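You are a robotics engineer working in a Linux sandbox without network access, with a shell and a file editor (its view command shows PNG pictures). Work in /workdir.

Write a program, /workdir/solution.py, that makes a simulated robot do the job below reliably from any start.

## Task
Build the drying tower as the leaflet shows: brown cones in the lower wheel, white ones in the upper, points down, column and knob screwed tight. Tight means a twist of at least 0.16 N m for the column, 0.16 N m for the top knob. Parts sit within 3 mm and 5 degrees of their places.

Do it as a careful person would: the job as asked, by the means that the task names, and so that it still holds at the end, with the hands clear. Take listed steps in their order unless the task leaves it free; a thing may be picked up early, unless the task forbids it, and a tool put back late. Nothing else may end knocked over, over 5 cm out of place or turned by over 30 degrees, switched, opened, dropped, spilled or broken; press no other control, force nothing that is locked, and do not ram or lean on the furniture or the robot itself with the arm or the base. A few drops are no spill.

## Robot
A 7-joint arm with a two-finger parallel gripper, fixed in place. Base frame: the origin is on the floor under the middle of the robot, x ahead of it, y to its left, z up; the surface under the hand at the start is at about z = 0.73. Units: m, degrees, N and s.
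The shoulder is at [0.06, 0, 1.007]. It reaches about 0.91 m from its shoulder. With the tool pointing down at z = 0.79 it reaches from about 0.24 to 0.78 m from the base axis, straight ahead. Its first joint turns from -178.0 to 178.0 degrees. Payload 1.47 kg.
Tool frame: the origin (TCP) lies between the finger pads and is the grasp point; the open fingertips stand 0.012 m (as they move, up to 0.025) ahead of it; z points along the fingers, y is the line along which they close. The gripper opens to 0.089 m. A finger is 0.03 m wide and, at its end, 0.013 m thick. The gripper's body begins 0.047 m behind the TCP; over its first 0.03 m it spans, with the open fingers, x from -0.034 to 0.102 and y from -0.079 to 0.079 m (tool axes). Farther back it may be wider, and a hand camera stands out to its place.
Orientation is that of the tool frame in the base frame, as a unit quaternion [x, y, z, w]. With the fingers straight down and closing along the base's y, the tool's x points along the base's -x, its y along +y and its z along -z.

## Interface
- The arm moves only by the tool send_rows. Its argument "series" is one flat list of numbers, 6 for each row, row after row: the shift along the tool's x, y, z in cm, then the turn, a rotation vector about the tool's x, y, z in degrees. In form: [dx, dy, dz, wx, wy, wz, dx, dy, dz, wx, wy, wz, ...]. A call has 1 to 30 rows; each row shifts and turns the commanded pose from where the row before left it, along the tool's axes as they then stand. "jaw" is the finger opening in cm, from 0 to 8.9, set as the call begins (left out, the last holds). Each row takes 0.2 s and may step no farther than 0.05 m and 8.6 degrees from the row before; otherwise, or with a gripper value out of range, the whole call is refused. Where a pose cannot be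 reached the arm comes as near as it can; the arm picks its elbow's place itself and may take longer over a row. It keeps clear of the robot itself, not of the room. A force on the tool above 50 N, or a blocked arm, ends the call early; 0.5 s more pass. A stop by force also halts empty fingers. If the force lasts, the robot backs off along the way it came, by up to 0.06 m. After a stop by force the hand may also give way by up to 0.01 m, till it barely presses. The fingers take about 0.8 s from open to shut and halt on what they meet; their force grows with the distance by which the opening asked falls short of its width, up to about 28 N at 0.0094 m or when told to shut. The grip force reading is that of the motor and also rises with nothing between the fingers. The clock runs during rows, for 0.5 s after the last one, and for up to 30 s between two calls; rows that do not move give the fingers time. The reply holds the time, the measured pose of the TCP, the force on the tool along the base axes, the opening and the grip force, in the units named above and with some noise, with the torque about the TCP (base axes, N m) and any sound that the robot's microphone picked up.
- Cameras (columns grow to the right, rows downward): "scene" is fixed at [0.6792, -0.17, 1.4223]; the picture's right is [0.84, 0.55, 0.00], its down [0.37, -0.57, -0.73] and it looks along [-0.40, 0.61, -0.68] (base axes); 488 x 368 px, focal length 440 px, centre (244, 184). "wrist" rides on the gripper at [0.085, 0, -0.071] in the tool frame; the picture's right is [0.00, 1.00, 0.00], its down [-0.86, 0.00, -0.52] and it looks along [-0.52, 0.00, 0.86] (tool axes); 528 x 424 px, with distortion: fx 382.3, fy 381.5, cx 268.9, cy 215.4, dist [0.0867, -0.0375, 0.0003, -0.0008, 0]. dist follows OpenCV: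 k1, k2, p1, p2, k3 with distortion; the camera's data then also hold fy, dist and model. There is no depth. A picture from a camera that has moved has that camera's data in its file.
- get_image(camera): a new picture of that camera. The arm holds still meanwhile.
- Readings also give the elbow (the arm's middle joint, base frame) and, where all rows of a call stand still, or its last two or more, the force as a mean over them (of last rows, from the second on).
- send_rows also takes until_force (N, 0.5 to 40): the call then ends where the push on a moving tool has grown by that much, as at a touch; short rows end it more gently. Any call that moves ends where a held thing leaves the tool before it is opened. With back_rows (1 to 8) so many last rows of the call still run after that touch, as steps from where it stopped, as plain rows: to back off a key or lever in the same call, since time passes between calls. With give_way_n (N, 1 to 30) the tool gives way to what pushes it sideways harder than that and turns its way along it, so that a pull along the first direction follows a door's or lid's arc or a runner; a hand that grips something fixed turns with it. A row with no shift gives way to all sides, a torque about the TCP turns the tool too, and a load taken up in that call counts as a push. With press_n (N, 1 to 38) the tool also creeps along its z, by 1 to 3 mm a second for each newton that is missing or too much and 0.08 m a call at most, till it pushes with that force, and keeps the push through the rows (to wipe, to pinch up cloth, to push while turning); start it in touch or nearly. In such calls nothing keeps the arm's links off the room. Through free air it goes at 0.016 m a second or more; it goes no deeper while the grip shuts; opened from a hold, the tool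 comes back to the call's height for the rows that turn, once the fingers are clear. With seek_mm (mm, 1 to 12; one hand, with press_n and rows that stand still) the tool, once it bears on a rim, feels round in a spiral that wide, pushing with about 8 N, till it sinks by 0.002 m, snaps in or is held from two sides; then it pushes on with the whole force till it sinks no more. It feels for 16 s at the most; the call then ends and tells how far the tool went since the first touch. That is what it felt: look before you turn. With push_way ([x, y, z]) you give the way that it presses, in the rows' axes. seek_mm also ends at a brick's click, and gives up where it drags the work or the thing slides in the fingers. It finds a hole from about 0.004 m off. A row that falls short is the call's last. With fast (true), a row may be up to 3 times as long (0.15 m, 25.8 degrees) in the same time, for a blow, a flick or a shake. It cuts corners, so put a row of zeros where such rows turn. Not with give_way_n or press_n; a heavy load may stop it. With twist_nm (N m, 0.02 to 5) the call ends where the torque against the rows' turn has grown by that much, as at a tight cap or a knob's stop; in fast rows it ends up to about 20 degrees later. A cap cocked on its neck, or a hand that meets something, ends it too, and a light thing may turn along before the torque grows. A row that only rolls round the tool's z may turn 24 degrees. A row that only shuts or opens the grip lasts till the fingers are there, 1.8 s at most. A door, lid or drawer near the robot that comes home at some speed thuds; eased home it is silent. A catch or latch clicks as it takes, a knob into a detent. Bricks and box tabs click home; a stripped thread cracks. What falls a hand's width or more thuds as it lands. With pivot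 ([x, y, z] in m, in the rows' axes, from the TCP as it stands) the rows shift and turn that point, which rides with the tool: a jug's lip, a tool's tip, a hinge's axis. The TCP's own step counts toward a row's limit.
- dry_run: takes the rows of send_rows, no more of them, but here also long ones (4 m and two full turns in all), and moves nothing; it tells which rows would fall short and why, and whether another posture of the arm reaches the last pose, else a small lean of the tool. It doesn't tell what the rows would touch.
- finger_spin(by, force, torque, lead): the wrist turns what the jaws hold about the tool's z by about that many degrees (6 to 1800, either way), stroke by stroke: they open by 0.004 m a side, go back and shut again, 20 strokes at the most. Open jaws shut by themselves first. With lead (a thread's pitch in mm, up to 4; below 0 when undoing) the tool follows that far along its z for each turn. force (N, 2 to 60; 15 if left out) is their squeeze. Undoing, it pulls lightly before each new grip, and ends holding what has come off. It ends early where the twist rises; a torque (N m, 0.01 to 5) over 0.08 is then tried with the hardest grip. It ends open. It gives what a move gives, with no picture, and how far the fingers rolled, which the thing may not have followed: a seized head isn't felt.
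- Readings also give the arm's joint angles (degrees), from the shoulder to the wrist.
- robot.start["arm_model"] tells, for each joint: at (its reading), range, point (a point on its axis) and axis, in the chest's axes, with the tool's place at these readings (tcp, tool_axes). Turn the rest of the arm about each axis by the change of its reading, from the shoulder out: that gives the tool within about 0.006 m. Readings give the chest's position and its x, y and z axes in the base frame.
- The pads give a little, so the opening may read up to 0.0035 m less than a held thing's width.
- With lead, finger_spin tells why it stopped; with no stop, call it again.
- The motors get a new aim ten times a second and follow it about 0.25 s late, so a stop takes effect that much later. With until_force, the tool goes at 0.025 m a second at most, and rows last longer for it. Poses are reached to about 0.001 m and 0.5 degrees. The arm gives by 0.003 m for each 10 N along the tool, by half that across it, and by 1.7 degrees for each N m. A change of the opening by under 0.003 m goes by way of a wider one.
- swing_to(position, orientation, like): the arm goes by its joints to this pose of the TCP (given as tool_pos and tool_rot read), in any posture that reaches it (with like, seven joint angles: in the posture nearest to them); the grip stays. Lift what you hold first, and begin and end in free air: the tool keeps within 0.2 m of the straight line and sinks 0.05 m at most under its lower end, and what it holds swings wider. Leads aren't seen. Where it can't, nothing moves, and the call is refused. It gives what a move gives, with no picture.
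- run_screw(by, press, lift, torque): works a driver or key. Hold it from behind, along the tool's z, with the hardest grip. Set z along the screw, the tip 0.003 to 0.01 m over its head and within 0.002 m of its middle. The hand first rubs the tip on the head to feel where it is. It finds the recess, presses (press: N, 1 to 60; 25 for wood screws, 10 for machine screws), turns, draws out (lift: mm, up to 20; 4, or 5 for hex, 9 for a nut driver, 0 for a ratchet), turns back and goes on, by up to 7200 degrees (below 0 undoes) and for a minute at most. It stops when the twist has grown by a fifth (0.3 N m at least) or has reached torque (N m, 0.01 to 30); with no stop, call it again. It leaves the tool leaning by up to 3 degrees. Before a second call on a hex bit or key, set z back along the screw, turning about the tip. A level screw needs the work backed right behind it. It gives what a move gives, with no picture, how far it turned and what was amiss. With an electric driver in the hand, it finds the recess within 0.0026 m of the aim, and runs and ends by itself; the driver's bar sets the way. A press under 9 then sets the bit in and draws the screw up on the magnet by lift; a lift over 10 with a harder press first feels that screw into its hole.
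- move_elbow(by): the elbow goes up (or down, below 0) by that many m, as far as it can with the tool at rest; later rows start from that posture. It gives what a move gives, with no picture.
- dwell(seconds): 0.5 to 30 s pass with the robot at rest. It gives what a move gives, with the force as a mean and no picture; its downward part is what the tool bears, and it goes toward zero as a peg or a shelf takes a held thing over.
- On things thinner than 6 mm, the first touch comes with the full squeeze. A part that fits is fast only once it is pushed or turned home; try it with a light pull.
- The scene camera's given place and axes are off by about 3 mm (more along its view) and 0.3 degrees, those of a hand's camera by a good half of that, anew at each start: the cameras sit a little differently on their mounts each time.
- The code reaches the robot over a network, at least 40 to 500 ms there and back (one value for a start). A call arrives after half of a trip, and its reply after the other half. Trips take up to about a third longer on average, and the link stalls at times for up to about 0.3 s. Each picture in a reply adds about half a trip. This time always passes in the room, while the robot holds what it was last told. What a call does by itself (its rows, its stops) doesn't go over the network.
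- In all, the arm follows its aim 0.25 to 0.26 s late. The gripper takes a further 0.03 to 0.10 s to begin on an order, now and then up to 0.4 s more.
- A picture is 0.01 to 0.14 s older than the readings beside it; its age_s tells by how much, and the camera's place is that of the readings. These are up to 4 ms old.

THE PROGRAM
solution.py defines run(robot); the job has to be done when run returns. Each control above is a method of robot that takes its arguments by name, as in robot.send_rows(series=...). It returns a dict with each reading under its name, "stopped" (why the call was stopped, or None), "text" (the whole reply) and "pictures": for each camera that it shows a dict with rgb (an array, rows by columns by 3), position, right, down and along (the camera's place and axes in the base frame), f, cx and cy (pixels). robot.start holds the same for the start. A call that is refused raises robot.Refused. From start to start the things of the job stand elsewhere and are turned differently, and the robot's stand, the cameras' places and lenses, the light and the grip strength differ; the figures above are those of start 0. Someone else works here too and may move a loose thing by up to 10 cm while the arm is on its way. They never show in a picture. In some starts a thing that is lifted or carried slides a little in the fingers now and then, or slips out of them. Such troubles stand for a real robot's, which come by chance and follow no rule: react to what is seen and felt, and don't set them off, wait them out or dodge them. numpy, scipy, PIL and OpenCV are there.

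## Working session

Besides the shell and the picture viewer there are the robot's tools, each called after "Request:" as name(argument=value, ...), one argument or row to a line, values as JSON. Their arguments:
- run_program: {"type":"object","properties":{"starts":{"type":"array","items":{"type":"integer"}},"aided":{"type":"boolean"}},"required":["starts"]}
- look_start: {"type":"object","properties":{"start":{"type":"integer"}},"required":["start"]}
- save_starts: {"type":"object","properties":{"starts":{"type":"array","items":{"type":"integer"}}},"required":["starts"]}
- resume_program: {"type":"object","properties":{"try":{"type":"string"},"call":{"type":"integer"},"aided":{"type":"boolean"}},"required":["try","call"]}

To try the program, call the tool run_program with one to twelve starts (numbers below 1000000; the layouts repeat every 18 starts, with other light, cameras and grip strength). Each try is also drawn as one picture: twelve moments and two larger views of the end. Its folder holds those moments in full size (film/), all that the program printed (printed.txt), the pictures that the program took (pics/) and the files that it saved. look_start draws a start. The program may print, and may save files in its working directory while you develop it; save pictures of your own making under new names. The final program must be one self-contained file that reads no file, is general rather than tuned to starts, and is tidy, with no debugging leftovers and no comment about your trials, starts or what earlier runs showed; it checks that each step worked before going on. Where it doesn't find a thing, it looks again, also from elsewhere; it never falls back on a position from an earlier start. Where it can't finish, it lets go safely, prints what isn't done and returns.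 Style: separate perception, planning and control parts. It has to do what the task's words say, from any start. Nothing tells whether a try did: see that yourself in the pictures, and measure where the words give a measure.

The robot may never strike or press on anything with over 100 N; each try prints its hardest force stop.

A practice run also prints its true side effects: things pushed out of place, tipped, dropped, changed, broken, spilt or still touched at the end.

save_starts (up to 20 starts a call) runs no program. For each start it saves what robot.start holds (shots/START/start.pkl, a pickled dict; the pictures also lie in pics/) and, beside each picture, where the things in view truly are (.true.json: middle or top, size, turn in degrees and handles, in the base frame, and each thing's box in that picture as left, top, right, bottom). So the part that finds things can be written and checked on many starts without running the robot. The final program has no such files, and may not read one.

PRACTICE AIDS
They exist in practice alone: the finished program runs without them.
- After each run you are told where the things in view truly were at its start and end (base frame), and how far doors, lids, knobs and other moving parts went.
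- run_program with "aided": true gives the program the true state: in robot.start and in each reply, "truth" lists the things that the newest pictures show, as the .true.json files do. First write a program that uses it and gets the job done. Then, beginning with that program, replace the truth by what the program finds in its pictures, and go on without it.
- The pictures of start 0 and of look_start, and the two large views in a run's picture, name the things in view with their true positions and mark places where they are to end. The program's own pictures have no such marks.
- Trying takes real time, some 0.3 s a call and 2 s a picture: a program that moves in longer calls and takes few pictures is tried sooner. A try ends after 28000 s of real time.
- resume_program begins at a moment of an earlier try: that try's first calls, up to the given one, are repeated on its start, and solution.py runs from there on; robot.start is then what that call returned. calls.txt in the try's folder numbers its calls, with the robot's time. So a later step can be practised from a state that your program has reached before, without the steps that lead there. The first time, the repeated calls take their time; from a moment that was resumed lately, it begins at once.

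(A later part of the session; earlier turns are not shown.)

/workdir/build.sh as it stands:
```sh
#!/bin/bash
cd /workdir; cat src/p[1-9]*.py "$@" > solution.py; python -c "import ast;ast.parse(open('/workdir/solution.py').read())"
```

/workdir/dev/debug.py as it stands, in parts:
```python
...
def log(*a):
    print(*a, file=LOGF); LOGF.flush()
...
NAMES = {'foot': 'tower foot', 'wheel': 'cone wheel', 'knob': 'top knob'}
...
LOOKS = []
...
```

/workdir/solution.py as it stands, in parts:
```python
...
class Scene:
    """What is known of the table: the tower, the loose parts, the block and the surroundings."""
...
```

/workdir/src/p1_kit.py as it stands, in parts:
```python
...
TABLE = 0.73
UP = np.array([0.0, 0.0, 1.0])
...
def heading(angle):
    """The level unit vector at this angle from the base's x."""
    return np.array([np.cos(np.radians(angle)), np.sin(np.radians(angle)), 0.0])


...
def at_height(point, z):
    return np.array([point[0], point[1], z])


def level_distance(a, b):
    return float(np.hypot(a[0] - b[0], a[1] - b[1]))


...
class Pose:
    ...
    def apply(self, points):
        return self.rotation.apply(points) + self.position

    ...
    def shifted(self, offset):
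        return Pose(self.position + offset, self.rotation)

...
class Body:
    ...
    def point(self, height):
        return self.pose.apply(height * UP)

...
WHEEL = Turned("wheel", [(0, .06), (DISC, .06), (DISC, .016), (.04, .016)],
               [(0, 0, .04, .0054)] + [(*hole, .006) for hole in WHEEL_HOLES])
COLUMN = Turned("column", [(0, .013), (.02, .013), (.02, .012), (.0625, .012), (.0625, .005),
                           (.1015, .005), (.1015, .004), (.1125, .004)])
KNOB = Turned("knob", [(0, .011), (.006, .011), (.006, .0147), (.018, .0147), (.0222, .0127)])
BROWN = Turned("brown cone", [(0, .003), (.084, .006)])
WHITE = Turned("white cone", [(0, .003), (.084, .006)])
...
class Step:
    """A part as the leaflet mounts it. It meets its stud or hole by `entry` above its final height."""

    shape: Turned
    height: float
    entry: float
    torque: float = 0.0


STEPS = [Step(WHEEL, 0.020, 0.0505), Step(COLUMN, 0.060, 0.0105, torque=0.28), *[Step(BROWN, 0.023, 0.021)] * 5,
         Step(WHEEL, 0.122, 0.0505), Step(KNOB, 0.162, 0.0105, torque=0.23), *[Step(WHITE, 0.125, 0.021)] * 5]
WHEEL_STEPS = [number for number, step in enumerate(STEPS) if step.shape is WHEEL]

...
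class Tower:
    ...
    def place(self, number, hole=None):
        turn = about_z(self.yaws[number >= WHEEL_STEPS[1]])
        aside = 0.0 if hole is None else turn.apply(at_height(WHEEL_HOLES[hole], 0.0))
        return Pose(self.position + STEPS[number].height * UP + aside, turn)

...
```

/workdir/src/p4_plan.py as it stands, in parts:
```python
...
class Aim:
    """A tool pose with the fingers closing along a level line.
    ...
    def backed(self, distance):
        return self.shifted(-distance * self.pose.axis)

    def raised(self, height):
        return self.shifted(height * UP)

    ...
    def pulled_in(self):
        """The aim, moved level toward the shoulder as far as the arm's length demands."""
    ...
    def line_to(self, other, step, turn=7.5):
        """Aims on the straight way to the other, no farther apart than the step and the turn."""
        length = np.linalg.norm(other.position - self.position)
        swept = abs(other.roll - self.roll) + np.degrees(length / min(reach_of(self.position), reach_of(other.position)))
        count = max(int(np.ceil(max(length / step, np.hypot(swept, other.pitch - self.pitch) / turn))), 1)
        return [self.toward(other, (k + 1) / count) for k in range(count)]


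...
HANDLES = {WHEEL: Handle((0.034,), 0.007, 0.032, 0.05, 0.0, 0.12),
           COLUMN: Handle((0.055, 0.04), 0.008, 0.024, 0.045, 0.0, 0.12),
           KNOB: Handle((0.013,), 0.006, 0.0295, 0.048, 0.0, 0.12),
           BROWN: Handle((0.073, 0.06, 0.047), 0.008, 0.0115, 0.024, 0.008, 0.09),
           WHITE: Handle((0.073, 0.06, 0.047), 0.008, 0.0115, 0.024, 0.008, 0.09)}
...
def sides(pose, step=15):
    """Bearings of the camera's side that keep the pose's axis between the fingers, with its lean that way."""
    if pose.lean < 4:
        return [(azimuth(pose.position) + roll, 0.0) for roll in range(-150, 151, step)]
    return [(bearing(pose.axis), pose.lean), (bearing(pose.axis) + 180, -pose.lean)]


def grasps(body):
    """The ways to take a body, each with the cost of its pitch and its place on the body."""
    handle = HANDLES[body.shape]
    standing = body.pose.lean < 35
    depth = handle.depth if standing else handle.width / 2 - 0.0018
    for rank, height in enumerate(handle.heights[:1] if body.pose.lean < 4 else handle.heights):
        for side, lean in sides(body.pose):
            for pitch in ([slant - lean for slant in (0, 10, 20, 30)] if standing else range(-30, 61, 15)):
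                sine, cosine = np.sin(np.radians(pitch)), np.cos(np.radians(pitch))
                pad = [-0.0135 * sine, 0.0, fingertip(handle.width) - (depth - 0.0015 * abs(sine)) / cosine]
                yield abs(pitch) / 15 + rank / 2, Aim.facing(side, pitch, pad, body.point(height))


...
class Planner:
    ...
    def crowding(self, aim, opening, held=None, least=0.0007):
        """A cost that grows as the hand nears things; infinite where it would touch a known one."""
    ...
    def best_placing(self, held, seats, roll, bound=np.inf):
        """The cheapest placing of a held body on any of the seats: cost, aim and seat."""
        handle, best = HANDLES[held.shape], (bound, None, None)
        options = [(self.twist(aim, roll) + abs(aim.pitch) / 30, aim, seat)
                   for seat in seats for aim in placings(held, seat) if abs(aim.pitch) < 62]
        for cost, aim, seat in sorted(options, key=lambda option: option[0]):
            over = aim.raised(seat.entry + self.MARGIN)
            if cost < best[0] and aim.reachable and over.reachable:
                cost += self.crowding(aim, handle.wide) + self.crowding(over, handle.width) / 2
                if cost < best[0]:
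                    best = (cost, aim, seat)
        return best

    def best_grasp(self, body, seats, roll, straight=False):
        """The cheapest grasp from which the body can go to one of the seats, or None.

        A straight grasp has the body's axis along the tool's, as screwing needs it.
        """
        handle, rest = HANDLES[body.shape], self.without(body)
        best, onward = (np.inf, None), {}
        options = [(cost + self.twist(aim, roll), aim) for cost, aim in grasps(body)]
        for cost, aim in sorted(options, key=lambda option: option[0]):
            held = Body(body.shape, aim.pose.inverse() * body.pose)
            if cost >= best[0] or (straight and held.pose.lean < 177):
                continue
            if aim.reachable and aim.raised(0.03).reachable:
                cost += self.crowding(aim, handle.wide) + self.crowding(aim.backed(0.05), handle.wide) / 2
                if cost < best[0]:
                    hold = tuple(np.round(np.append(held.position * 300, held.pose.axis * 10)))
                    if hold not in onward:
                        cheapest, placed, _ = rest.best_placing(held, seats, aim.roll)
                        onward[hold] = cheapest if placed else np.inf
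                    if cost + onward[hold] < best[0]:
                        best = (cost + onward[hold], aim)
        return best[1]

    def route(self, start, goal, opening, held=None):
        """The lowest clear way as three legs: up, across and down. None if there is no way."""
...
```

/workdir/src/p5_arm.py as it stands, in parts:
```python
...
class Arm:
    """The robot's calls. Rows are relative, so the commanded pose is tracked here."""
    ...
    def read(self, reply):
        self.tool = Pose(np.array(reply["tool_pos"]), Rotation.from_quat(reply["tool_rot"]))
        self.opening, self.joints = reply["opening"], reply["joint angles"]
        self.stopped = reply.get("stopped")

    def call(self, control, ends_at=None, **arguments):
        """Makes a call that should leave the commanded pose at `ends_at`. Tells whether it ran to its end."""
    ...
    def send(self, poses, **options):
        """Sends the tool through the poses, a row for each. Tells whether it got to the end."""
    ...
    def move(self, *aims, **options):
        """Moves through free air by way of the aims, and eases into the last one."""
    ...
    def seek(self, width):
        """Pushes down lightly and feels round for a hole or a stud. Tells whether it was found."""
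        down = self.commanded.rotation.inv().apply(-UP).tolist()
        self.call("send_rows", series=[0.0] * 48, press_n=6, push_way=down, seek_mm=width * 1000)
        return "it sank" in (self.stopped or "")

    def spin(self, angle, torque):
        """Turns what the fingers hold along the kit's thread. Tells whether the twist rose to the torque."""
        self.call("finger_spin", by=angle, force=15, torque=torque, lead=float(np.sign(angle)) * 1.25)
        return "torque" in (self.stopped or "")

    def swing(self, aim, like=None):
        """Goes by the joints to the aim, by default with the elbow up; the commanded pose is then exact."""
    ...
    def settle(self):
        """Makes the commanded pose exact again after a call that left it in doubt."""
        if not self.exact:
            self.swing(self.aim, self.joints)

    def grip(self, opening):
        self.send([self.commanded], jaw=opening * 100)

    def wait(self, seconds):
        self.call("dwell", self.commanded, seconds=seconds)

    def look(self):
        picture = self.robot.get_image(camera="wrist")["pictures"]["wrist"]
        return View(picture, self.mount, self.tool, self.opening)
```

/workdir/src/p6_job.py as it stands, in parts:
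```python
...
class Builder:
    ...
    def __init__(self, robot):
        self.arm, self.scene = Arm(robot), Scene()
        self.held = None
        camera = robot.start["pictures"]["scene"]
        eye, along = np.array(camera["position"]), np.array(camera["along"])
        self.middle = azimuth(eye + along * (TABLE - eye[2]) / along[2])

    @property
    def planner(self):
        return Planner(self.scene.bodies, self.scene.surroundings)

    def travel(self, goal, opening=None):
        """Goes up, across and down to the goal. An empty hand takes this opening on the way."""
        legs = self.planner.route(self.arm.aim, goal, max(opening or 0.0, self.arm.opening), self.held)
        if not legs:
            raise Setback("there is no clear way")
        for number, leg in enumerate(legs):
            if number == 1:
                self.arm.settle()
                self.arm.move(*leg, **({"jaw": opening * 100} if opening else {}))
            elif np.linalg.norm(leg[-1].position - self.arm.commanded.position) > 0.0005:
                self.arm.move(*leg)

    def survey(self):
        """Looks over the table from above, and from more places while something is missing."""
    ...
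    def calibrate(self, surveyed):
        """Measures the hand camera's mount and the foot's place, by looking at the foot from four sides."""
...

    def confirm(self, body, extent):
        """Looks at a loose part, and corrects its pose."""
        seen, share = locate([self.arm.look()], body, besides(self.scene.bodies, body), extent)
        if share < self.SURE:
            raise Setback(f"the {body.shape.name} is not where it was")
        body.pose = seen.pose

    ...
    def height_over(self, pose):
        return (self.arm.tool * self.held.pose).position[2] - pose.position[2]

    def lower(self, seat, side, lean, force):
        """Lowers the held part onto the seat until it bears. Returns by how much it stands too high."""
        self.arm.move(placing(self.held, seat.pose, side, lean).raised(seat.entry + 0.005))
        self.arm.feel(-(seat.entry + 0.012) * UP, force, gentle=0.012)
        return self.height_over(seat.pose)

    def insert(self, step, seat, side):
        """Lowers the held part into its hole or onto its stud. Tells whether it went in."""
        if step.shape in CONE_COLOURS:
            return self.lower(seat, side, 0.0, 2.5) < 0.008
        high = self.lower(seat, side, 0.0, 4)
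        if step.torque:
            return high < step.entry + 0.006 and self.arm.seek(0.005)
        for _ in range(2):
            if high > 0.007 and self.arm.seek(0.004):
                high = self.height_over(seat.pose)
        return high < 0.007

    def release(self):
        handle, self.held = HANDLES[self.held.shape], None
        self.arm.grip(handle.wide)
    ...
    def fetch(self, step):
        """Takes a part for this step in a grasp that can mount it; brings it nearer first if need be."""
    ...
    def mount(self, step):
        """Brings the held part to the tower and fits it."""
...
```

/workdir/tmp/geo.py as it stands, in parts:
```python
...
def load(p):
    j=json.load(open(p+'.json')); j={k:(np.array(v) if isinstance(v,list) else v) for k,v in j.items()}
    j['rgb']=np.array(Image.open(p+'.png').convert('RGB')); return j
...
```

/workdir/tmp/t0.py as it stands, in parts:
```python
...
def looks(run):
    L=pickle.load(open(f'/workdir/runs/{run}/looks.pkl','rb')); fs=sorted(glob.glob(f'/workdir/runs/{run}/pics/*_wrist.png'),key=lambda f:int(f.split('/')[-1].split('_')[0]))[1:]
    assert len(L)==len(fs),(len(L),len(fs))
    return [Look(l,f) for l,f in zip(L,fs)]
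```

```bash
cd /workdir; sed -n '/^#16[0-9].*pick wheel/,/#25[0-9]/p' runs/016_start14/dev.log | cut -c1-200 | head -48; sed -n '170,178p;192,197p;211,216p' runs/016_start14/calls.txt | cut -c1-200
```

```text
#165 t=422.9 cpu=40 pick wheel r=0.571 roll=0 pitch=0 J=[54, 10, 1, 118, -1, 52, 141]
  locate wheel share 0.86 moved [ 0.6 -0.5  0. ] -0.4 err [ 0.4 -0.1  0. ] lean 0.0/0 yaw 0.1
  locate wheel share 0.68 moved [-0.2 -0.4  0. ] 0.0 err [ 0.2 -0.5  0. ] lean 0.0/0 yaw 0.1
#175 t=443.5 cpu=40 mount wheel J=[59, 32, 24, 102, -16, 49, 11]
    #176 send_rows p=[0.1608, 0.5622, 0.9673] F=[0.4, 0.4, -0.1] o=0.0 ['heard: thud', 'stopped in row 8: the held thing left the tool; the commanded pose is now the measured one']
#176 !!! SETBACK the part slipped out of the fingers
#176 t=445.8 cpu=40 survey  J=[57, 22, 27, 91, -10, 70, 7]
  surveyed True 4 foot(0.53@58) wheel(0.53@58) colum(0.53@58) carry(0.59@36) wheel(0.59@81) knob(0.42@62) n=16
#186 t=458.6 cpu=50 pick wheel r=0.589 roll=0 pitch=0 J=[100, -14, 4, 105, 1, 57, -1]
  locate wheel share 0.89 moved [ 0.5 -0.2  0. ] 0.3 err [ 0.2 -0.2  0. ] lean 0.0/0 yaw -0.1
  locate wheel share 0.62 moved [-0.  -0.9  0. ] 0.0 err [ 0.2 -1.1  0. ] lean 0.0/0 yaw -0.0
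#194 t=485.0 cpu=50 mount wheel J=[86, 33, -6, 98, 4, 49, -3]
    #195 send_rows p=[0.1531, 0.5818, 0.9684] F=[0.1, 0.0, 0.0] o=0.0003 ['heard: thud', 'stopped in row 8: the held thing left the tool; the commanded pose is now the measured one']
#195 !!! SETBACK the part slipped out of the fingers
#195 t=487.8 cpu=50 survey  J=[87, 24, -8, 86, 3, 71, -2]
  surveyed True 4 foot(0.53@58) wheel(0.53@58) colum(0.53@58) carry(0.59@36) wheel(0.59@81) knob(0.42@62) n=16
#205 t=501.5 cpu=60 pick wheel r=0.587 roll=0 pitch=0 J=[100, -14, 4, 105, 1, 58, -1]
  locate wheel share 0.86 moved [ 0.3 -0.8  0. ] -0.3 err [ 0.2 -0.9  0. ] lean 0.0/0 yaw -0.2
  locate wheel share 0.50 moved [-0.  -0.6  0. ] -2.2 err [ 0.2 -1.4  0. ] lean 0.0/0 yaw -2.4
#213 t=528.3 cpu=61 mount wheel J=[86, 32, -6, 99, 4, 49, -3]
    #214 send_rows p=[0.1505, 0.5815, 0.8158] F=[0.0, 2.0, 2.2] o=0.0002 ['stopped in row 1: the held thing left the tool; the commanded pose is now the measured one']
#214 !!! SETBACK the part slipped out of the fingers
#214 t=529.2 cpu=61 survey  J=[86, 32, -5, 99, 4, 49, -3]
  surveyed True 4 foot(0.53@58) wheel(0.53@58) colum(0.53@58) carry(0.59@36) wheel(0.59@81) knob(0.42@62) n=16
#224 t=543.0 cpu=71 pick wheel r=0.588 roll=0 pitch=0 J=[98, -14, 6, 105, 2, 58, -1]
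  locate wheel share 0.87 moved [ 0.6 -0.6  0. ] -0.1 err [ 0.1 -0.2  0. ] lean 0.0/0 yaw -0.3
  locate wheel share 0.61 moved [ 0.  -0.6  0. ] -0.1 err [ 0.1 -0.8  0. ] lean 0.0/0 yaw -0.3
#232 t=569.4 cpu=71 mount wheel J=[87, 33, -7, 98, 5, 49, -3]
  held wheel share 0.53 at [-1.1 -0.  51.3] moved [ 0.1 -0.  -0.5] turn [-0.   0.  -0.1] o=0.0307 err [ 0.2 -0.7  0.5] lean 0.2/0 yaw 0.0
  tower share 0.84 moved [0. 0. 0.] [-0.4  0. ] err [0.  0.8 0. ] lean 0.0/0 yaw 0.3
  lowered high=1.0 off [-0.1  0.   0. ]
#239 t=583.3 cpu=71 verify  J=[73, 13, -17, 104, 4, 63, -1]
  tower share 0.72 moved [0. 0. 0.] [ 0.  -0.3] err [ 0.  -0.2  0. ] lean 0.0/0 yaw -0.8
  seated wheel share 0.78 dz 0.6 lean 0.4 err [ 0.  -0.2  0. ] lean 0.0/0 yaw -0.8
#240 t=583.3 cpu=72 pick knob r=0.424 roll=150 pitch=0 J=[73, 13, -17, 104, 4, 63, -1]
  locate knob share 0.80 moved [0.4 0.4 0. ] 0.0 err [0.6 0.3 0.1] lean 0.0/0
#246 !!! SETBACK the fingers met something on their way to the knob
END #246 t=597.5 done=8 cpu=72
170 434.4 s get_image
171 436.2 s send_rows
172 440.4 s send_rows
173 440.6 s get_image
174 442.0 s send_rows
175 443.5 s send_rows
176 445.8 s send_rows
177 448.3 s send_rows
178 450.0 s send_rows
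192 482.1 s get_image
193 483.6 s send_rows
194 485.0 s send_rows
195 487.8 s send_rows
196 490.3 s send_rows
197 492.0 s send_rows
211 525.5 s get_image
212 526.9 s send_rows
213 528.3 s send_rows
214 529.2 s send_rows
215 532.5 s send_rows
216 534.2 s send_rows
```

```bash
cd /workdir; python - <<'E'
s=open('src/p5_arm.py').read()
s=s.replace('''        """Makes the commanded pose exact again after a call that left it in doubt."""
        if not self.exact:
            self.swing(self.aim, self.joints)
''','''        """Brings a drifted elbow up, and makes the commanded pose exact after a call that left it in doubt."""
        aim = self.aim
        if abs(self.joints[2]) > 20:
            self.call("move_elbow", by=0.3)
        if not self.exact:
            self.swing(aim, self.joints)
''')
open('src/p5_arm.py','w').write(s)

s=open('src/p4_plan.py').read()
s=s.replace("for slant in (0, 10, 20, 30)]","for slant in range(-20, 31, 10)]")
s=s.replace('''                cost += self.crowding(aim, handle.wide) + self.crowding(aim.backed(0.05), handle.wide) / 2
                if cost < best[0]:
''','''                cost += self.crowding(aim, handle.wide)
                if cost < best[0]:
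                    ways = [aim.backed(length) for length in np.arange(0.02, handle.standoff + 0.01, 0.02)]
                    ways += [aim.raised(height) for height in np.arange(0.03, 0.2, 0.03)]
                    cost += max(self.crowding(way, handle.wide) for way in ways) / 2
                if cost < best[0]:
''')
open('src/p4_plan.py','w').write(s)

s=open('src/p6_job.py').read()
s=s.replace('''            if number == 1:
                self.arm.settle()
                self.arm.move(*leg, **({"jaw": opening * 100} if opening else {}))
            elif''','''            if number == 1:
                self.arm.settle()
                self.arm.move(*leg, **({"jaw": opening * 100} if opening else {}))
                self.arm.settle()
            elif''')
s=s.replace('''        if step.torque:
            return high < step.entry + 0.006 and self.arm.seek(0.005)
        for _ in range(2):
            if high > 0.007 and self.arm.seek(0.004):
                high = self.height_over(seat.pose)
        return high < 0.007
''','''        for _ in range(2):
            if step.rest + 0.001 < high < step.entry + 0.006:
                if self.arm.seek(0.005) and step.torque:
                    return True
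                high = self.height_over(seat.pose)
        return -0.004 < high < step.rest + 0.0016
''')
s=s.replace('''        self.held = None
        for _ in range(5):
            tight = self.arm.spin(1800, step.torque)
            if self.arm.stopped:
                break
        self.arm.send''','''        self.held = None
        for _ in range(6):
            tight = self.arm.spin(1800, step.torque)
            if "no room" in (self.arm.stopped or ""):
                self.arm.grip(HANDLES[step.shape].wide)
                self.arm.settle()
                self.arm.move(Aim(self.arm.aim.position))
            elif self.arm.stopped:
                break
        self.arm.grip(HANDLES[step.shape].wide)
        self.arm.send''')
s=s.replace('''    def confirm(self, body, extent):''','''    def inspect(self, place):
        """Looks at a place from four sides. Returns the views."""
        tops = [body.point(body.shape.height)[2] for body in self.scene.bodies
                if level_distance(body.position, place) < 0.2]
        height = max([0.84, place[2] + 0.05, *tops]) + 0.05
        rolls, views = (-135.0, -45.0, 45.0, 135.0), []
        for roll in rolls[::1 if self.arm.aim.roll < 0 else -1]:
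            aim = Aim(at_height(place, height), roll)
            self.travel(aim.shifted((0.6 * (height - place[2]) - 0.06) * heading(aim.side)).pulled_in(), 0.089)
            views.append(self.arm.look())
        return views

    def confirm(self, body, extent):''')
open('src/p6_job.py','w').write(s)

s=open('src/p1_kit.py').read()
s=s.replace('''    """A part as the leaflet mounts it. It meets its stud or hole by `entry` above its final height."""

    shape: Turned
    height: float
    entry: float
    torque: float = 0.0


STEPS = [Step(WHEEL, 0.020, 0.0505), Step(COLUMN, 0.060, 0.0105, torque=0.28), *[Step(BROWN, 0.023, 0.021)] * 5,
         Step(WHEEL, 0.122, 0.0505), Step(KNOB, 0.162, 0.0105, torque=0.23), *[Step(WHITE, 0.125, 0.021)] * 5]
''','''    """A part as the leaflet mounts it, with its final height over the table.

    It meets its stud or hole by `entry` above that height, and slides down to `rest` above it or lower.
    """

    shape: Turned
    height: float
    entry: float
    rest: float = 0.006
    torque: float = 0.0


STEPS = [Step(WHEEL, 0.020, 0.0505),
         Step(COLUMN, 0.060, 0.0105, rest=0.0055, torque=0.28),
         *[Step(BROWN, 0.023, 0.021)] * 5,
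         Step(WHEEL, 0.122, 0.0505),
         Step(KNOB, 0.162, 0.0105, rest=0.008, torque=0.23),
         *[Step(WHITE, 0.125, 0.021)] * 5]
''')
open('src/p1_kit.py','w').write(s)
E
cat > dev/drops.py <<'E'

def sabotage(B):
    import random
    rng = random.Random(int(abs(B.middle) * 1000) + int(SPY.start['pictures']['wrist']['rgb'].sum()) % 1000)
    kind = rng.random()
    def carry_and_drop(step):
        seats = B.seats(); _, aim, seat = B.planner.best_placing(B.held, seats.values(), B.arm.aim.roll)
        legs = B.planner.route(B.arm.aim, aim.raised(step.entry + 0.015), B.arm.opening, B.held)
        way = [B.arm.aim] + [a for leg in legs for a in leg]
        way = [b for a, c in zip(way, way[1:]) for b in a.line_to(c, 0.036, 8.0) if np.linalg.norm(c.position - a.position) > 1e-4]
        k = rng.randrange(0, len(way)); log(f'  DROP {step.shape.name} at row {k}/{len(way)}')
        B.arm.send([a.pose for a in way[:k]] or [B.arm.commanded])
        at = (B.arm.tool * B.held.pose).apply(B.held.shape.height / 2 * UP)
        B.arm.send([a.pose for a in (way[k:k + 1] + way[k:k + 1])], jaw=HANDLES[step.shape].wide * 100)
        B.held = None; B.arm.wait(2.0)
        return at
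    def record(step, at, fallen):
        keep = Scene.survey; Scene.survey = lambda s, v: True
        T = []; lk = Arm.look
        def look3(s):
            v = lk(s); T.extend(SPY.truth); return v
        Arm.look = look3
        B.survey(); Scene.survey = keep; Arm.look = lk
        T = [t for t in T if t['name'] == NAMES.get(step.shape.name, step.shape.name)]
        known = [b.point(b.shape.height / 2) for b in B.scene.bodies if b.shape is step.shape] + fallen
        T = [t for t in T if all(np.linalg.norm(np.array(t['centre']) - k) > 0.01 for k in known)]
        if not T: log('  LOST'); return
        t = min(T, key=lambda t: level_distance(t['centre'], at)); c = np.array(t['centre']); fallen.append(c)
        log(f'  LANDED {step.shape.name} from z={at[2] - TABLE:.3f} moved {level_distance(c, at):.3f} z={c[2] - TABLE:.3f} tilt={t["tilt"]} tower {level_distance(c, B.scene.tower.position):.3f}', t['centre'])
        B.inspect(c + [rng.uniform(-.01, .01), rng.uniform(-.01, .01), 0])
        LOOKS[-1]['target'] = t; pickle.dump(LOOKS, open('looks.pkl', 'wb'))
    def build():
        B.calibrate(B.survey()); fallen = []; count = {}
        stop_at = COLUMN if kind < 0.35 else None
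        while B.scene.tower.done < len(STEPS):
            n = B.scene.tower.done; step = STEPS[n]; count[step.shape] = c = count.get(step.shape, 0) + 1
            drop = (step.shape is stop_at) or (step.shape is BROWN and c in (2, 5)) or (step.shape is WHITE and c in (1, 4)) or step.shape is KNOB
            try:
                B.fetch(step)
                if drop: at = carry_and_drop(step)
                else: B.mount(step); continue
            except Dropped:
                log('  REAL DROP'); at = B.arm.tool.position; B.held = None
            except Setback:
                if B.held: B.arm.grip(0.05); B.held = None
                at = B.arm.tool.position
            record(step, at, fallen)
            if step.shape is WHEEL: return
            del STEPS[n]
            if step.shape is COLUMN:
                del STEPS[n + 5:]; WHEEL_STEPS[1] = 99
            elif step.shape is BROWN: WHEEL_STEPS[1] -= 1
    B.build = build
E
./build.sh dev/debug.py dev/drops.py; python -c "import ast;ast.parse(open('solution.py').read())"
```

```text
(no output)
```

Request:
run_program(
  starts=[2,3,5,7,8,9],
  aided=true,
)

```text
start 2: the program ran to its end; ended at 918 s after 436 calls; force stops 0; side effects: none; picture: runs/019_start2/film.png
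truly, at the start (base frame, m): tower foot middle [0.338, 0.488, 0.765], turned -110.0 degrees; cone wheel middle [0.08, 0.537, 0.75], turned -38.0 degrees; brown cone middle [0.43, 0.36, 0.78], turned -59.0 degrees; brown cone middle [0.449, 0.328, 0.78], turned -59.0 degrees; brown cone middle [0.469, 0.295, 0.78], turned -59.0 degrees; brown cone middle [0.488, 0.263, 0.78], turned -59.0 degrees; brown cone middle [0.508, 0.23, 0.78], turned -59.0 degrees; white cone middle [0.468, 0.384, 0.78], turned -59.0 degrees; white cone middle [0.488, 0.351, 0.78], turned -59.0 degrees; white cone middle [0.507, 0.318, 0.78], turned -59.0 degrees; white cone middle [0.527, 0.286, 0.78], turned -59.0 degrees; white cone middle [0.546, 0.253, 0.78], turned -59.0 degrees; top knob middle [0.42, 0.607, 0.741], turned 95.0 degrees; carrying block middle [0.488, 0.307, 0.745], turned -59.0 degrees
truly, at the end (base frame, m): tower foot middle [0.338, 0.488, 0.765], turned -110.0 degrees; cone wheel middle [0.338, 0.488, 0.872], turned -83.0 degrees; cone wheel middle [0.338, 0.488, 0.77], turned -155.0 degrees; brown cone middle [0.36, 0.528, 0.795], turned -42.0 degrees; brown cone middle [0.382, 0.399, 0.772], turned -56.0 degrees; brown cone middle [0.296, 0.468, 0.795], turned 19.0 degrees; brown cone middle [0.462, 0.312, 0.765], turned 12.0 degrees; brown cone middle [0.343, 0.443, 0.795], turned 31.0 degrees; white cone middle [0.421, 0.436, 0.756], turned -96.0 degrees; white cone middle [0.383, 0.479, 0.897], turned -46.0 degrees; white cone middle [0.296, 0.468, 0.897], turned -41.0 degrees; white cone middle [0.306, 0.522, 0.897], turned 5.0 degrees; white cone middle [0.546, 0.254, 0.78], turned -52.0 degrees; column middle [0.338, 0.488, 0.847], turned -66.0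 degrees; top knob middle [0.39, 0.563, 0.741], turned -83.0 degrees; leaflet middle [0.492, 0.774, 0.863], turned -46.0 degrees

start 3: the program ran to its end; ended at 890 s after 382 calls; force stops 0; side effects: none; picture: runs/019_start3/film.png
truly, at the start (base frame, m): tower foot middle [0.138, 0.406, 0.765], turned 21.0 degrees; cone wheel middle [-0.03, 0.572, 0.75], turned -164.0 degrees; cone wheel middle [0.217, 0.752, 0.75], turned -132.0 degrees; brown cone middle [0.379, 0.39, 0.78], turned -61.0 degrees; brown cone middle [0.397, 0.356, 0.78], turned -61.0 degrees; brown cone middle [0.416, 0.323, 0.78], turned -61.0 degrees; brown cone middle [0.434, 0.29, 0.78], turned -61.0 degrees; brown cone middle [0.452, 0.257, 0.78], turned -61.0 degrees; white cone middle [0.418, 0.411, 0.78], turned -61.0 degrees; white cone middle [0.437, 0.378, 0.78], turned -61.0 degrees; white cone middle [0.455, 0.345, 0.78], turned -61.0 degrees; white cone middle [0.474, 0.312, 0.78], turned -61.0 degrees; white cone middle [0.492, 0.278, 0.78], turned -61.0 degrees; column middle [0.09, 0.639, 0.786], turned -30.0 degrees; top knob middle [0.202, 0.593, 0.741], turned -70.0 degrees; carrying block middle [0.435, 0.334, 0.745], turned -61.0 degrees
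truly, at the end (base frame, m): tower foot middle [0.138, 0.405, 0.765], turned 20.0 degrees; cone wheel middle [0.139, 0.405, 0.872], turned 153.0 degrees; cone wheel middle [0.139, 0.406, 0.77], turned -138.0 degrees; brown cone middle [0.148, 0.451, 0.795], turned -63.0 degrees; brown cone middle [0.256, 0.362, 0.735], turned -88.0 degrees; brown cone middle [0.105, 0.375, 0.795], turned -57.0 degrees; brown cone middle [0.096, 0.428, 0.795], turned 66.0 degrees; white cone middle [0.183, 0.412, 0.897], turned 26.0 degrees; white cone middle [0.106, 0.373, 0.897], turned 40.0 degrees; white cone middle [0.354, 0.32, 0.751], turned -122.0 degrees; white cone middle [0.097, 0.427, 0.897], turned 21.0 degrees; column middle [0.138, 0.405, 0.847], turned -21.0 degrees; top knob middle [0.202, 0.592, 0.741], turned -68.0 degrees; carrying block middle [0.435, 0.334, 0.745], turned -61.0 degrees

start 5: the program ran to its end; ended at 13 s after 9 calls; force stops 0; side effects: none; picture: runs/019_start5/film.png
truly, at the start (base frame, m): tower foot middle [0.284, 0.549, 0.765], turned -69.0 degrees; cone wheel middle [0.063, 0.5, 0.75], turned 110.0 degrees; cone wheel middle [0.117, 0.7, 0.75], turned 29.0 degrees; brown cone middle [0.335, 0.327, 0.78], turned -16.0 degrees; brown cone middle [0.372, 0.316, 0.78], turned -16.0 degrees; brown cone middle [0.408, 0.306, 0.78], turned -16.0 degrees; brown cone middle [0.445, 0.295, 0.78], turned -16.0 degrees; brown cone middle [0.481, 0.284, 0.78], turned -16.0 degrees; white cone middle [0.348, 0.37, 0.78], turned -16.0 degrees; white cone middle [0.385, 0.36, 0.78], turned -16.0 degrees; white cone middle [0.421, 0.349, 0.78], turned -16.0 degrees; white cone middle [0.457, 0.338, 0.78], turned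 -16.0 degrees; white cone middle [0.494, 0.328, 0.78], turned -16.0 degrees; column middle [-0.118, 0.651, 0.786], turned -61.0 degrees; top knob middle [-0.047, 0.728, 0.741], turned 102.0 degrees; carrying block middle [0.415, 0.327, 0.745], turned -16.0 degrees
truly, at the end (base frame, m): tower foot middle [0.284, 0.549, 0.765], turned -69.0 degrees; cone wheel middle [0.063, 0.5, 0.75], turned 110.0 degrees; cone wheel middle [0.117, 0.7, 0.75], turned 29.0 degrees; brown cone middle [0.335, 0.327, 0.78], turned -16.0 degrees; brown cone middle [0.372, 0.316, 0.78], turned -16.0 degrees; brown cone middle [0.408, 0.306, 0.78], turned -16.0 degrees; brown cone middle [0.445, 0.295, 0.78], turned -16.0 degrees; brown cone middle [0.481, 0.284, 0.78], turned -16.0 degrees; white cone middle [0.348, 0.37, 0.78], turned -16.0 degrees; white cone middle [0.385, 0.36, 0.78], turned -16.0 degrees; white cone middle [0.421, 0.349, 0.78], turned -16.0 degrees; white cone middle [0.457, 0.338, 0.78], turned -16.0 degrees; white cone middle [0.494, 0.328, 0.78], turned -16.0 degrees; column middle [-0.118, 0.651, 0.786], turned -61.0 degrees; top knob middle [-0.047, 0.728, 0.741], turned 102.0 degrees
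CRASH at().tolist(), like=like):
                     ^^^^^^^^^^^^^^^^^^^^^^^^^^^^^^^^^^^^^^^^^^^^^^^^^^^^^^^^
  File "solution.py", line 1131, in call
    raise Setback(f"the robot refused a call: {refusal}") from refusal
<run_path>.Setback: the robot refused a call: it found no way there; nothing moved

start 7: the program ran to its end; ended at 10 s after 9 calls; force stops 0; side effects: none; picture: runs/019_start7/film.png
truly, at the start (base frame, m): tower foot middle [0.203, 0.311, 0.765], turned -74.0 degrees; cone wheel middle [0.079, 0.577, 0.75], turned -126.0 degrees; cone wheel middle [0.186, 0.679, 0.75], turned -133.0 degrees; brown cone middle [0.349, 0.417, 0.78], turned -22.0 degrees; brown cone middle [0.384, 0.403, 0.78], turned -22.0 degrees; brown cone middle [0.419, 0.389, 0.78], turned -22.0 degrees; brown cone middle [0.455, 0.375, 0.78], turned -22.0 degrees; brown cone middle [0.49, 0.361, 0.78], turned -22.0 degrees; white cone middle [0.365, 0.459, 0.78], turned -22.0 degrees; white cone middle [0.4, 0.445, 0.78], turned -22.0 degrees; white cone middle [0.436, 0.431, 0.78], turned -22.0 degrees; white cone middle [0.471, 0.417, 0.78], turned -22.0 degrees; white cone middle [0.506, 0.403, 0.78], turned -22.0 degrees; column middle [-0.086, 0.641, 0.786], turned -67.0 degrees; top knob middle [0.115, 0.43, 0.741], turned 38.0 degrees
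truly, at the end (base frame, m): tower foot middle [0.203, 0.311, 0.765], turned -74.0 degrees; cone wheel middle [0.079, 0.577, 0.75], turned -126.0 degrees; cone wheel middle [0.186, 0.679, 0.75], turned -133.0 degrees; brown cone middle [0.349, 0.417, 0.78], turned -22.0 degrees; brown cone middle [0.384, 0.403, 0.78], turned -22.0 degrees; brown cone middle [0.419, 0.389, 0.78], turned -22.0 degrees; brown cone middle [0.455, 0.375, 0.78], turned -22.0 degrees; brown cone middle [0.49, 0.361, 0.78], turned -22.0 degrees; white cone middle [0.365, 0.459, 0.78], turned -22.0 degrees; white cone middle [0.4, 0.445, 0.78], turned -22.0 degrees; white cone middle [0.436, 0.431, 0.78], turned -22.0 degrees; white cone middle [0.471, 0.417, 0.78], turned -22.0 degrees; white cone middle [0.506, 0.403, 0.78], turned -22.0 degrees; column middle [-0.086, 0.641, 0.786], turned -67.0 degrees; top knob middle [0.115, 0.43, 0.741], turned 38.0 degrees
CRASH at().tolist(), like=like):
                     ^^^^^^^^^^^^^^^^^^^^^^^^^^^^^^^^^^^^^^^^^^^^^^^^^^^^^^^^
  File "solution.py", line 1131, in call
    raise Setback(f"the robot refused a call: {refusal}") from refusal
<run_path>.Setback: the robot refused a call: it found no way there; nothing moved

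start 8: the program ran to its end; ended at 1015 s after 565 calls; force stops 0; side effects: none; picture: runs/019_start8/film.png
truly, at the start (base frame, m): tower foot middle [0.385, 0.415, 0.765], turned 49.0 degrees; cone wheel middle [0.145, 0.382, 0.75], turned -85.0 degrees; cone wheel middle [0.256, 0.64, 0.75], turned 178.0 degrees; brown cone middle [0.505, 0.316, 0.78], turned -43.0 degrees; brown cone middle [0.532, 0.29, 0.78], turned -43.0 degrees; brown cone middle [0.56, 0.264, 0.78], turned -43.0 degrees; brown cone middle [0.588, 0.238, 0.78], turned -43.0 degrees; brown cone middle [0.616, 0.213, 0.78], turned -43.0 degrees; white cone middle [0.535, 0.349, 0.78], turned -43.0 degrees; white cone middle [0.563, 0.323, 0.78], turned -43.0 degrees; white cone middle [0.591, 0.297, 0.78], turned -43.0 degrees; white cone middle [0.619, 0.271, 0.78], turned -43.0 degrees; white cone middle [0.647, 0.246, 0.78], turned -43.0 degrees; column middle [0.082, 0.507, 0.786], turned -13.0 degrees; top knob middle [0.057, 0.617, 0.741], turned -85.0 degrees; carrying block middle [0.576, 0.281, 0.745], turned -43.0 degrees
truly, at the end (base frame, m): tower foot middle [0.385, 0.415, 0.765], turned 49.0 degrees; cone wheel middle [0.386, 0.415, 0.877], turned -94.0 degrees; cone wheel middle [0.385, 0.415, 0.77], turned 118.0 degrees; brown cone middle [0.38, 0.362, 0.816], turned 79.0 degrees; brown cone middle [0.426, 0.394, 0.795], turned -23.0 degrees; brown cone middle [0.34, 0.407, 0.795], turned -55.0 degrees; white cone middle [0.397, 0.527, 0.735], turned 150.0 degrees; white cone middle [0.413, 0.45, 0.884], turned 97.0 degrees; white cone middle [0.374, 0.552, 0.735], turned -1.0 degrees; white cone middle [0.385, 0.37, 0.903], turned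 127.0 degrees; white cone middle [0.665, 0.276, 0.769], turned -29.0 degrees; column middle [0.385, 0.415, 0.847], turned -33.0 degrees; top knob middle [0.25, 0.5, 0.741], turned -126.0 degrees; leaflet middle [0.613, 0.5, 0.863], turned -46.0 degrees; carrying block middle [0.576, 0.281, 0.745], turned -43.0 degrees

start 9: the program ran to its end; ended at 869 s after 354 calls; force stops 0; side effects: none; picture: runs/019_start9/film.png
truly, at the start (base frame, m): tower foot middle [0.401, 0.189, 0.765], turned -89.0 degrees; cone wheel middle [0.324, 0.361, 0.75], turned -67.0 degrees; cone wheel middle [0.485, 0.421, 0.75], turned 179.0 degrees; brown cone middle [0.497, 0.007, 0.78], turned -98.0 degrees; brown cone middle [0.491, -0.03, 0.78], turned -98.0 degrees; brown cone middle [0.486, -0.068, 0.78], turned -98.0 degrees; brown cone middle [0.48, -0.105, 0.78], turned -98.0 degrees; brown cone middle [0.475, -0.143, 0.78], turned -98.0 degrees; white cone middle [0.541, 0.001, 0.78], turned -98.0 degrees; white cone middle [0.536, -0.037, 0.78], turned -98.0 degrees; white cone middle [0.53, -0.074, 0.78], turned -98.0 degrees; white cone middle [0.525, -0.112, 0.78], turned -98.0 degrees; white cone middle [0.519, -0.15, 0.78], turned -98.0 degrees; column middle [0.345, 0.54, 0.786], turned -128.0 degrees; top knob middle [0.497, 0.082, 0.741], turned 119.0 degrees; carrying block middle [0.508, -0.071, 0.745], turned -98.0 degrees
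truly, at the end (base frame, m): tower foot middle [0.401, 0.189, 0.765], turned -90.0 degrees; cone wheel middle [0.401, 0.189, 0.872], turned -114.0 degrees; cone wheel middle [0.402, 0.189, 0.77], turned 173.0 degrees; brown cone middle [0.357, -0.212, 0.735], turned -26.0 degrees; brown cone middle [0.356, 0.195, 0.795], turned -101.0 degrees; brown cone middle [0.397, -0.194, 0.735], turned 117.0 degrees; white cone middle [0.435, 0.159, 0.897], turned -77.0 degrees; white cone middle [0.4, 0.086, 0.741], turned -36.0 degrees; white cone middle [0.383, 0.147, 0.897], turned -35.0 degrees; white cone middle [0.391, 0.235, 0.897], turned -34.0 degrees; white cone middle [0.399, -0.037, 0.735], turned -154.0 degrees; column middle [0.401, 0.189, 0.847], turned -162.0 degrees; top knob middle [0.269, 0.015, 0.741], turned 82.0 degrees; carrying block middle [0.508, -0.071, 0.745], turned -98.0 degrees; leaflet middle [0.745, 0.164, 0.863], turned -75.0 degrees
```

```bash
cd /workdir; for s in 2 3 8 9; do echo == $s; grep -E "DROP|LANDED|LOST|SETBACK|END" runs/019_start$s/dev.log | cut -c1-150; done; head -5 runs/019_start5/dev.log | cut -c1-200; head -5 runs/019_start7/dev.log| cut -c1-200; tail -4 runs/019_start5/calls.txt; tail -4 runs/019_start7/calls.txt
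```

```text
== 2
  DROP brown cone at row 6/9
  LANDED brown cone from z=0.103 moved 0.001 z=0.042 tilt=0 tower 0.099 [0.382, 0.399, 0.772]
  DROP brown cone at row 5/21
  LANDED brown cone from z=0.236 moved 0.057 z=0.035 tilt=88 tower 0.215 [0.462, 0.312, 0.765]
  DROP knob at row 17/25
  LANDED knob from z=0.199 moved 0.034 z=0.011 tilt=180 tower 0.092 [0.39, 0.563, 0.741]
  DROP white cone at row 6/8
  LANDED white cone from z=0.204 moved 0.009 z=0.026 tilt=57 tower 0.098 [0.421, 0.436, 0.756]
  DROP white cone at row 0/18
  LANDED white cone from z=0.080 moved 0.001 z=0.050 tilt=0 tower 0.313 [0.546, 0.254, 0.78]
END #436 t=917.9 done=9 cpu=67
== 3
  DROP brown cone at row 5/15
  LANDED brown cone from z=0.116 moved 0.021 z=0.042 tilt=0 tower 0.170 [0.302, 0.362, 0.772]
  DROP brown cone at row 25/29
  LANDED brown cone from z=0.236 moved 0.002 z=0.065 tilt=5 tower 0.047 [0.096, 0.429, 0.795]
  DROP knob at row 3/11
  LANDED knob from z=0.134 moved 0.002 z=0.011 tilt=0 tower 0.199 [0.202, 0.592, 0.741]
  DROP white cone at row 13/15
  LANDED white cone from z=0.202 moved 0.018 z=0.041 tilt=20 tower 0.067 [0.205, 0.413, 0.771]
  DROP white cone at row 6/14
  LANDED white cone from z=0.202 moved 0.056 z=0.021 tilt=112 tower 0.232 [0.354, 0.32, 0.751]
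END #382 t=889.3 done=9 cpu=66
== 8
  DROP brown cone at row 13/14
  LANDED brown cone from z=0.124 moved 0.001 z=0.065 tilt=0 tower 0.046 [0.383, 0.368, 0.795]
#168 !!! SETBACK the brown cone does not go into its place
  LANDED brown cone from z=0.146 moved 0.003 z=0.086 tilt=0 tower 0.048 [0.381, 0.362, 0.816]
  DROP brown cone at row 24/25
  LANDED brown cone from z=0.135 moved 0.001 z=0.086 tilt=0 tower 0.047 [0.357, 0.449, 0.816]
  DROP knob at row 12/17
  LANDED knob from z=0.198 moved 0.003 z=0.011 tilt=0 tower 0.160 [0.25, 0.5, 0.741]
  DROP white cone at row 3/14
  LANDED white cone from z=0.172 moved 0.038 z=0.040 tilt=79 tower 0.312 [0.665, 0.276, 0.77]
#423 !!! SETBACK the white cone does not go into its place
  LANDED white cone from z=0.248 moved 0.108 z=0.005 tilt=88 tower 0.142 [0.393, 0.553, 0.735]
  DROP white cone at row 27/29
  LANDED white cone from z=0.218 moved 0.044 z=0.154 tilt=90 tower 0.047 [0.413, 0.45, 0.884]
#533 !!! SETBACK the white cone does not go into its place
  LANDED white cone from z=0.249 moved 0.084 z=0.005 tilt=88 tower 0.116 [0.397, 0.527, 0.735]
END #565 t=1014.7 done=6 cpu=78
== 9
  DROP brown cone at row 4/9
  LANDED brown cone from z=0.101 moved 0.001 z=0.042 tilt=0 tower 0.141 [0.457, 0.06, 0.772]
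  DROP brown cone at row 2/17
  LANDED brown cone from z=0.103 moved 0.081 z=0.005 tilt=88 tower 0.218 [0.402, -0.029, 0.735]
  DROP knob at row 2/13
  LANDED knob from z=0.106 moved 0.236 z=0.011 tilt=180 tower 0.219 [0.269, 0.015, 0.741]
  DROP white cone at row 7/14
  LOST
  DROP white cone at row 11/12
  LANDED white cone from z=0.203 moved 0.040 z=0.011 tilt=79 tower 0.104 [0.4, 0.086, 0.741]
END #354 t=868.2 done=9 cpu=63
#0 t=0 cpu=1 survey  J=[75, -30, -39, 119, -19, 86, -139]
#9 !!! SETBACK the robot refused a call: it found no way there; nothing moved
Traceback (most recent call last):
  File "solution.py", line 1129, in call
    self.read(getattr(self.robot, control)(**arguments))
#0 t=0 cpu=0 survey  J=[95, -20, 1, 121, 0, 79, -84]
#9 !!! SETBACK the robot refused a call: it found no way there; nothing moved
Traceback (most recent call last):
  File "solution.py", line 1129, in call
    self.read(getattr(self.robot, control)(**arguments))
5 9.4 s swing_to
6 9.7 s get_image
7 12.2 s swing_to
8 12.6 s get_image
5 7.5 s swing_to
6 7.5 s get_image
7 9.7 s swing_to
8 9.8 s get_image
```

```bash
cd /workdir; grep -B16 "#168 !!!" runs/019_start8/dev.log | cut -c1-190; grep -B12 "#423 !!!" runs/019_start8/dev.log | cut -c1-190; python - <<'E'
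import pickle,numpy as np
for s in (5,7):
    L=pickle.load(open(f'runs/019_start{s}/looks.pkl','rb')); print([np.round(l['tool'][0],3).tolist() for l in L])
E
```

```text
#139 t=364.8 cpu=44 verify  J=[55, 19, -9, 106, 3, 55, 68]
  tower share 0.69 moved [0. 0. 0.] [-0.9  0. ] err [ 0.4 -0.6  0. ] lean 0.0/0 yaw -0.5
  seated brown cone share 0.82 dz 1.2 lean 0.9 err [ 0.2 -0.5  0. ] lean 0.0/0
#140 t=364.8 cpu=48 pick brown cone r=0.554 roll=-75 pitch=0 J=[55, 19, -9, 106, 3, 55, 68]
  locate brown cone share 0.89 moved [-0.6  0.1  0. ] 0.0 err [ 0.  -0.6  0. ] lean 0.0/0
  locate brown cone share 0.93 moved [-0.9  0.2  0. ] 0.0 err [-0.9 -0.4  0. ] lean 0.0/0
#149 t=381.4 cpu=48 mount brown cone J=[44, 23, -14, 106, 7, 52, 70]
  held brown cone share 0.65 at [-0.4  0.  88.1] moved [-0.   0.  -1.6] turn [-0. -0.  0.] o=0.0116 err [-0.5 -0.3  1.7] lean 0.2/0
  tower share 0.40 moved [-0.8 -2.9  0. ] [-0.7  0. ] err [-0.4 -3.6  0. ] lean 0.0/0 yaw 1.9
  lowered high=22.7 off [-0.2 -0.   0. ]
  held brown cone share 0.77 at [-0.4 -0.  87.6] moved [ 0.  -0.  -0.5] turn [-0.  0. -0.] o=0.0116 err [-0.1  0.3  2.1] lean 0.2/1
  tower share 0.36 moved [-0.9 -1.3  0. ] [0.3 0. ] err [-1.2 -4.9  0. ] lean 0.0/0 yaw 4.2
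  lowered high=22.4 off [-0.5  0.1  0. ]
  held brown cone share 0.75 at [-0.4 -0.  87.3] moved [-0.  -0.  -0.2] turn [-0. -0.  0.] o=0.0116 err [0.6 0.6 2.1] lean 0.2/2
  tower share 0.40 moved [0. 0. 0.] [1.1 0. ] err [-1.2 -4.9  0. ] lean 0.0/0 yaw 5.3
  lowered high=22.7 off [-0.1  0.2  0. ]
#168 !!! SETBACK the brown cone does not go into its place
  locate white cone share 0.72 moved [-0.1  0.6  0. ] 0.0 err [-0.1 -0.   0. ] lean 0.0/0
  locate white cone share 0.62 moved [0.1 1.2 0. ] 0.0 err [0.  1.1 0. ] lean 0.0/0
#396 t=771.0 cpu=71 mount white cone J=[31, 33, -2, 90, 1, 57, 149]
  held white cone share 0.20 at [-0.2 -0.  88.6] moved [ 0.  -0.  -1.5] turn [ 0.  0. -0.] o=0.0111 err [-0.3 -0.1  1.1] lean 0.2/0
  tower share 0.36 moved [ 2.  -2.6  0. ] [0.  0.2] err [ 1.7 -3.4 -5. ] lean 0.0/2 yaw 0.3
  lowered high=26.5 off [0.2 0.  0. ]
  held white cone share 0.31 at [-0.3 -0.  88.2] moved [-0.1 -0.  -1.9] turn [-0.  -0.1  0. ] o=0.0111 err [-0.4 -0.   1.3] lean 0.3/1
  tower share 0.35 moved [0. 0. 0.] [0. 0.] err [ 1.7 -3.4 -5. ] lean 0.0/2 yaw 1.3
  lowered high=27.9 off [0.5 0.2 0. ]
  held white cone share 0.47 at [-0.4  0.  87.1] moved [-0.1  0.  -1.1] turn [ 0.  -0.1 -0. ] o=0.0111 err [-0.1 -0.3  1.6] lean 0.3/0
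  tower share 0.38 moved [0. 0. 0.] [ 0.  -0.8] err [ 1.7 -3.4 -5. ] lean 0.0/2 yaw 1.5
  lowered high=27.2 off [0.1 0.7 0. ]
#423 !!! SETBACK the white cone does not go into its place
[[0.489, 0.294, 1.2], [0.286, 0.467, 1.2], [0.022, 0.518, 1.201]]
[[0.475, 0.312, 1.2], [0.264, 0.478, 1.2], [-0.002, 0.516, 1.2]]
```

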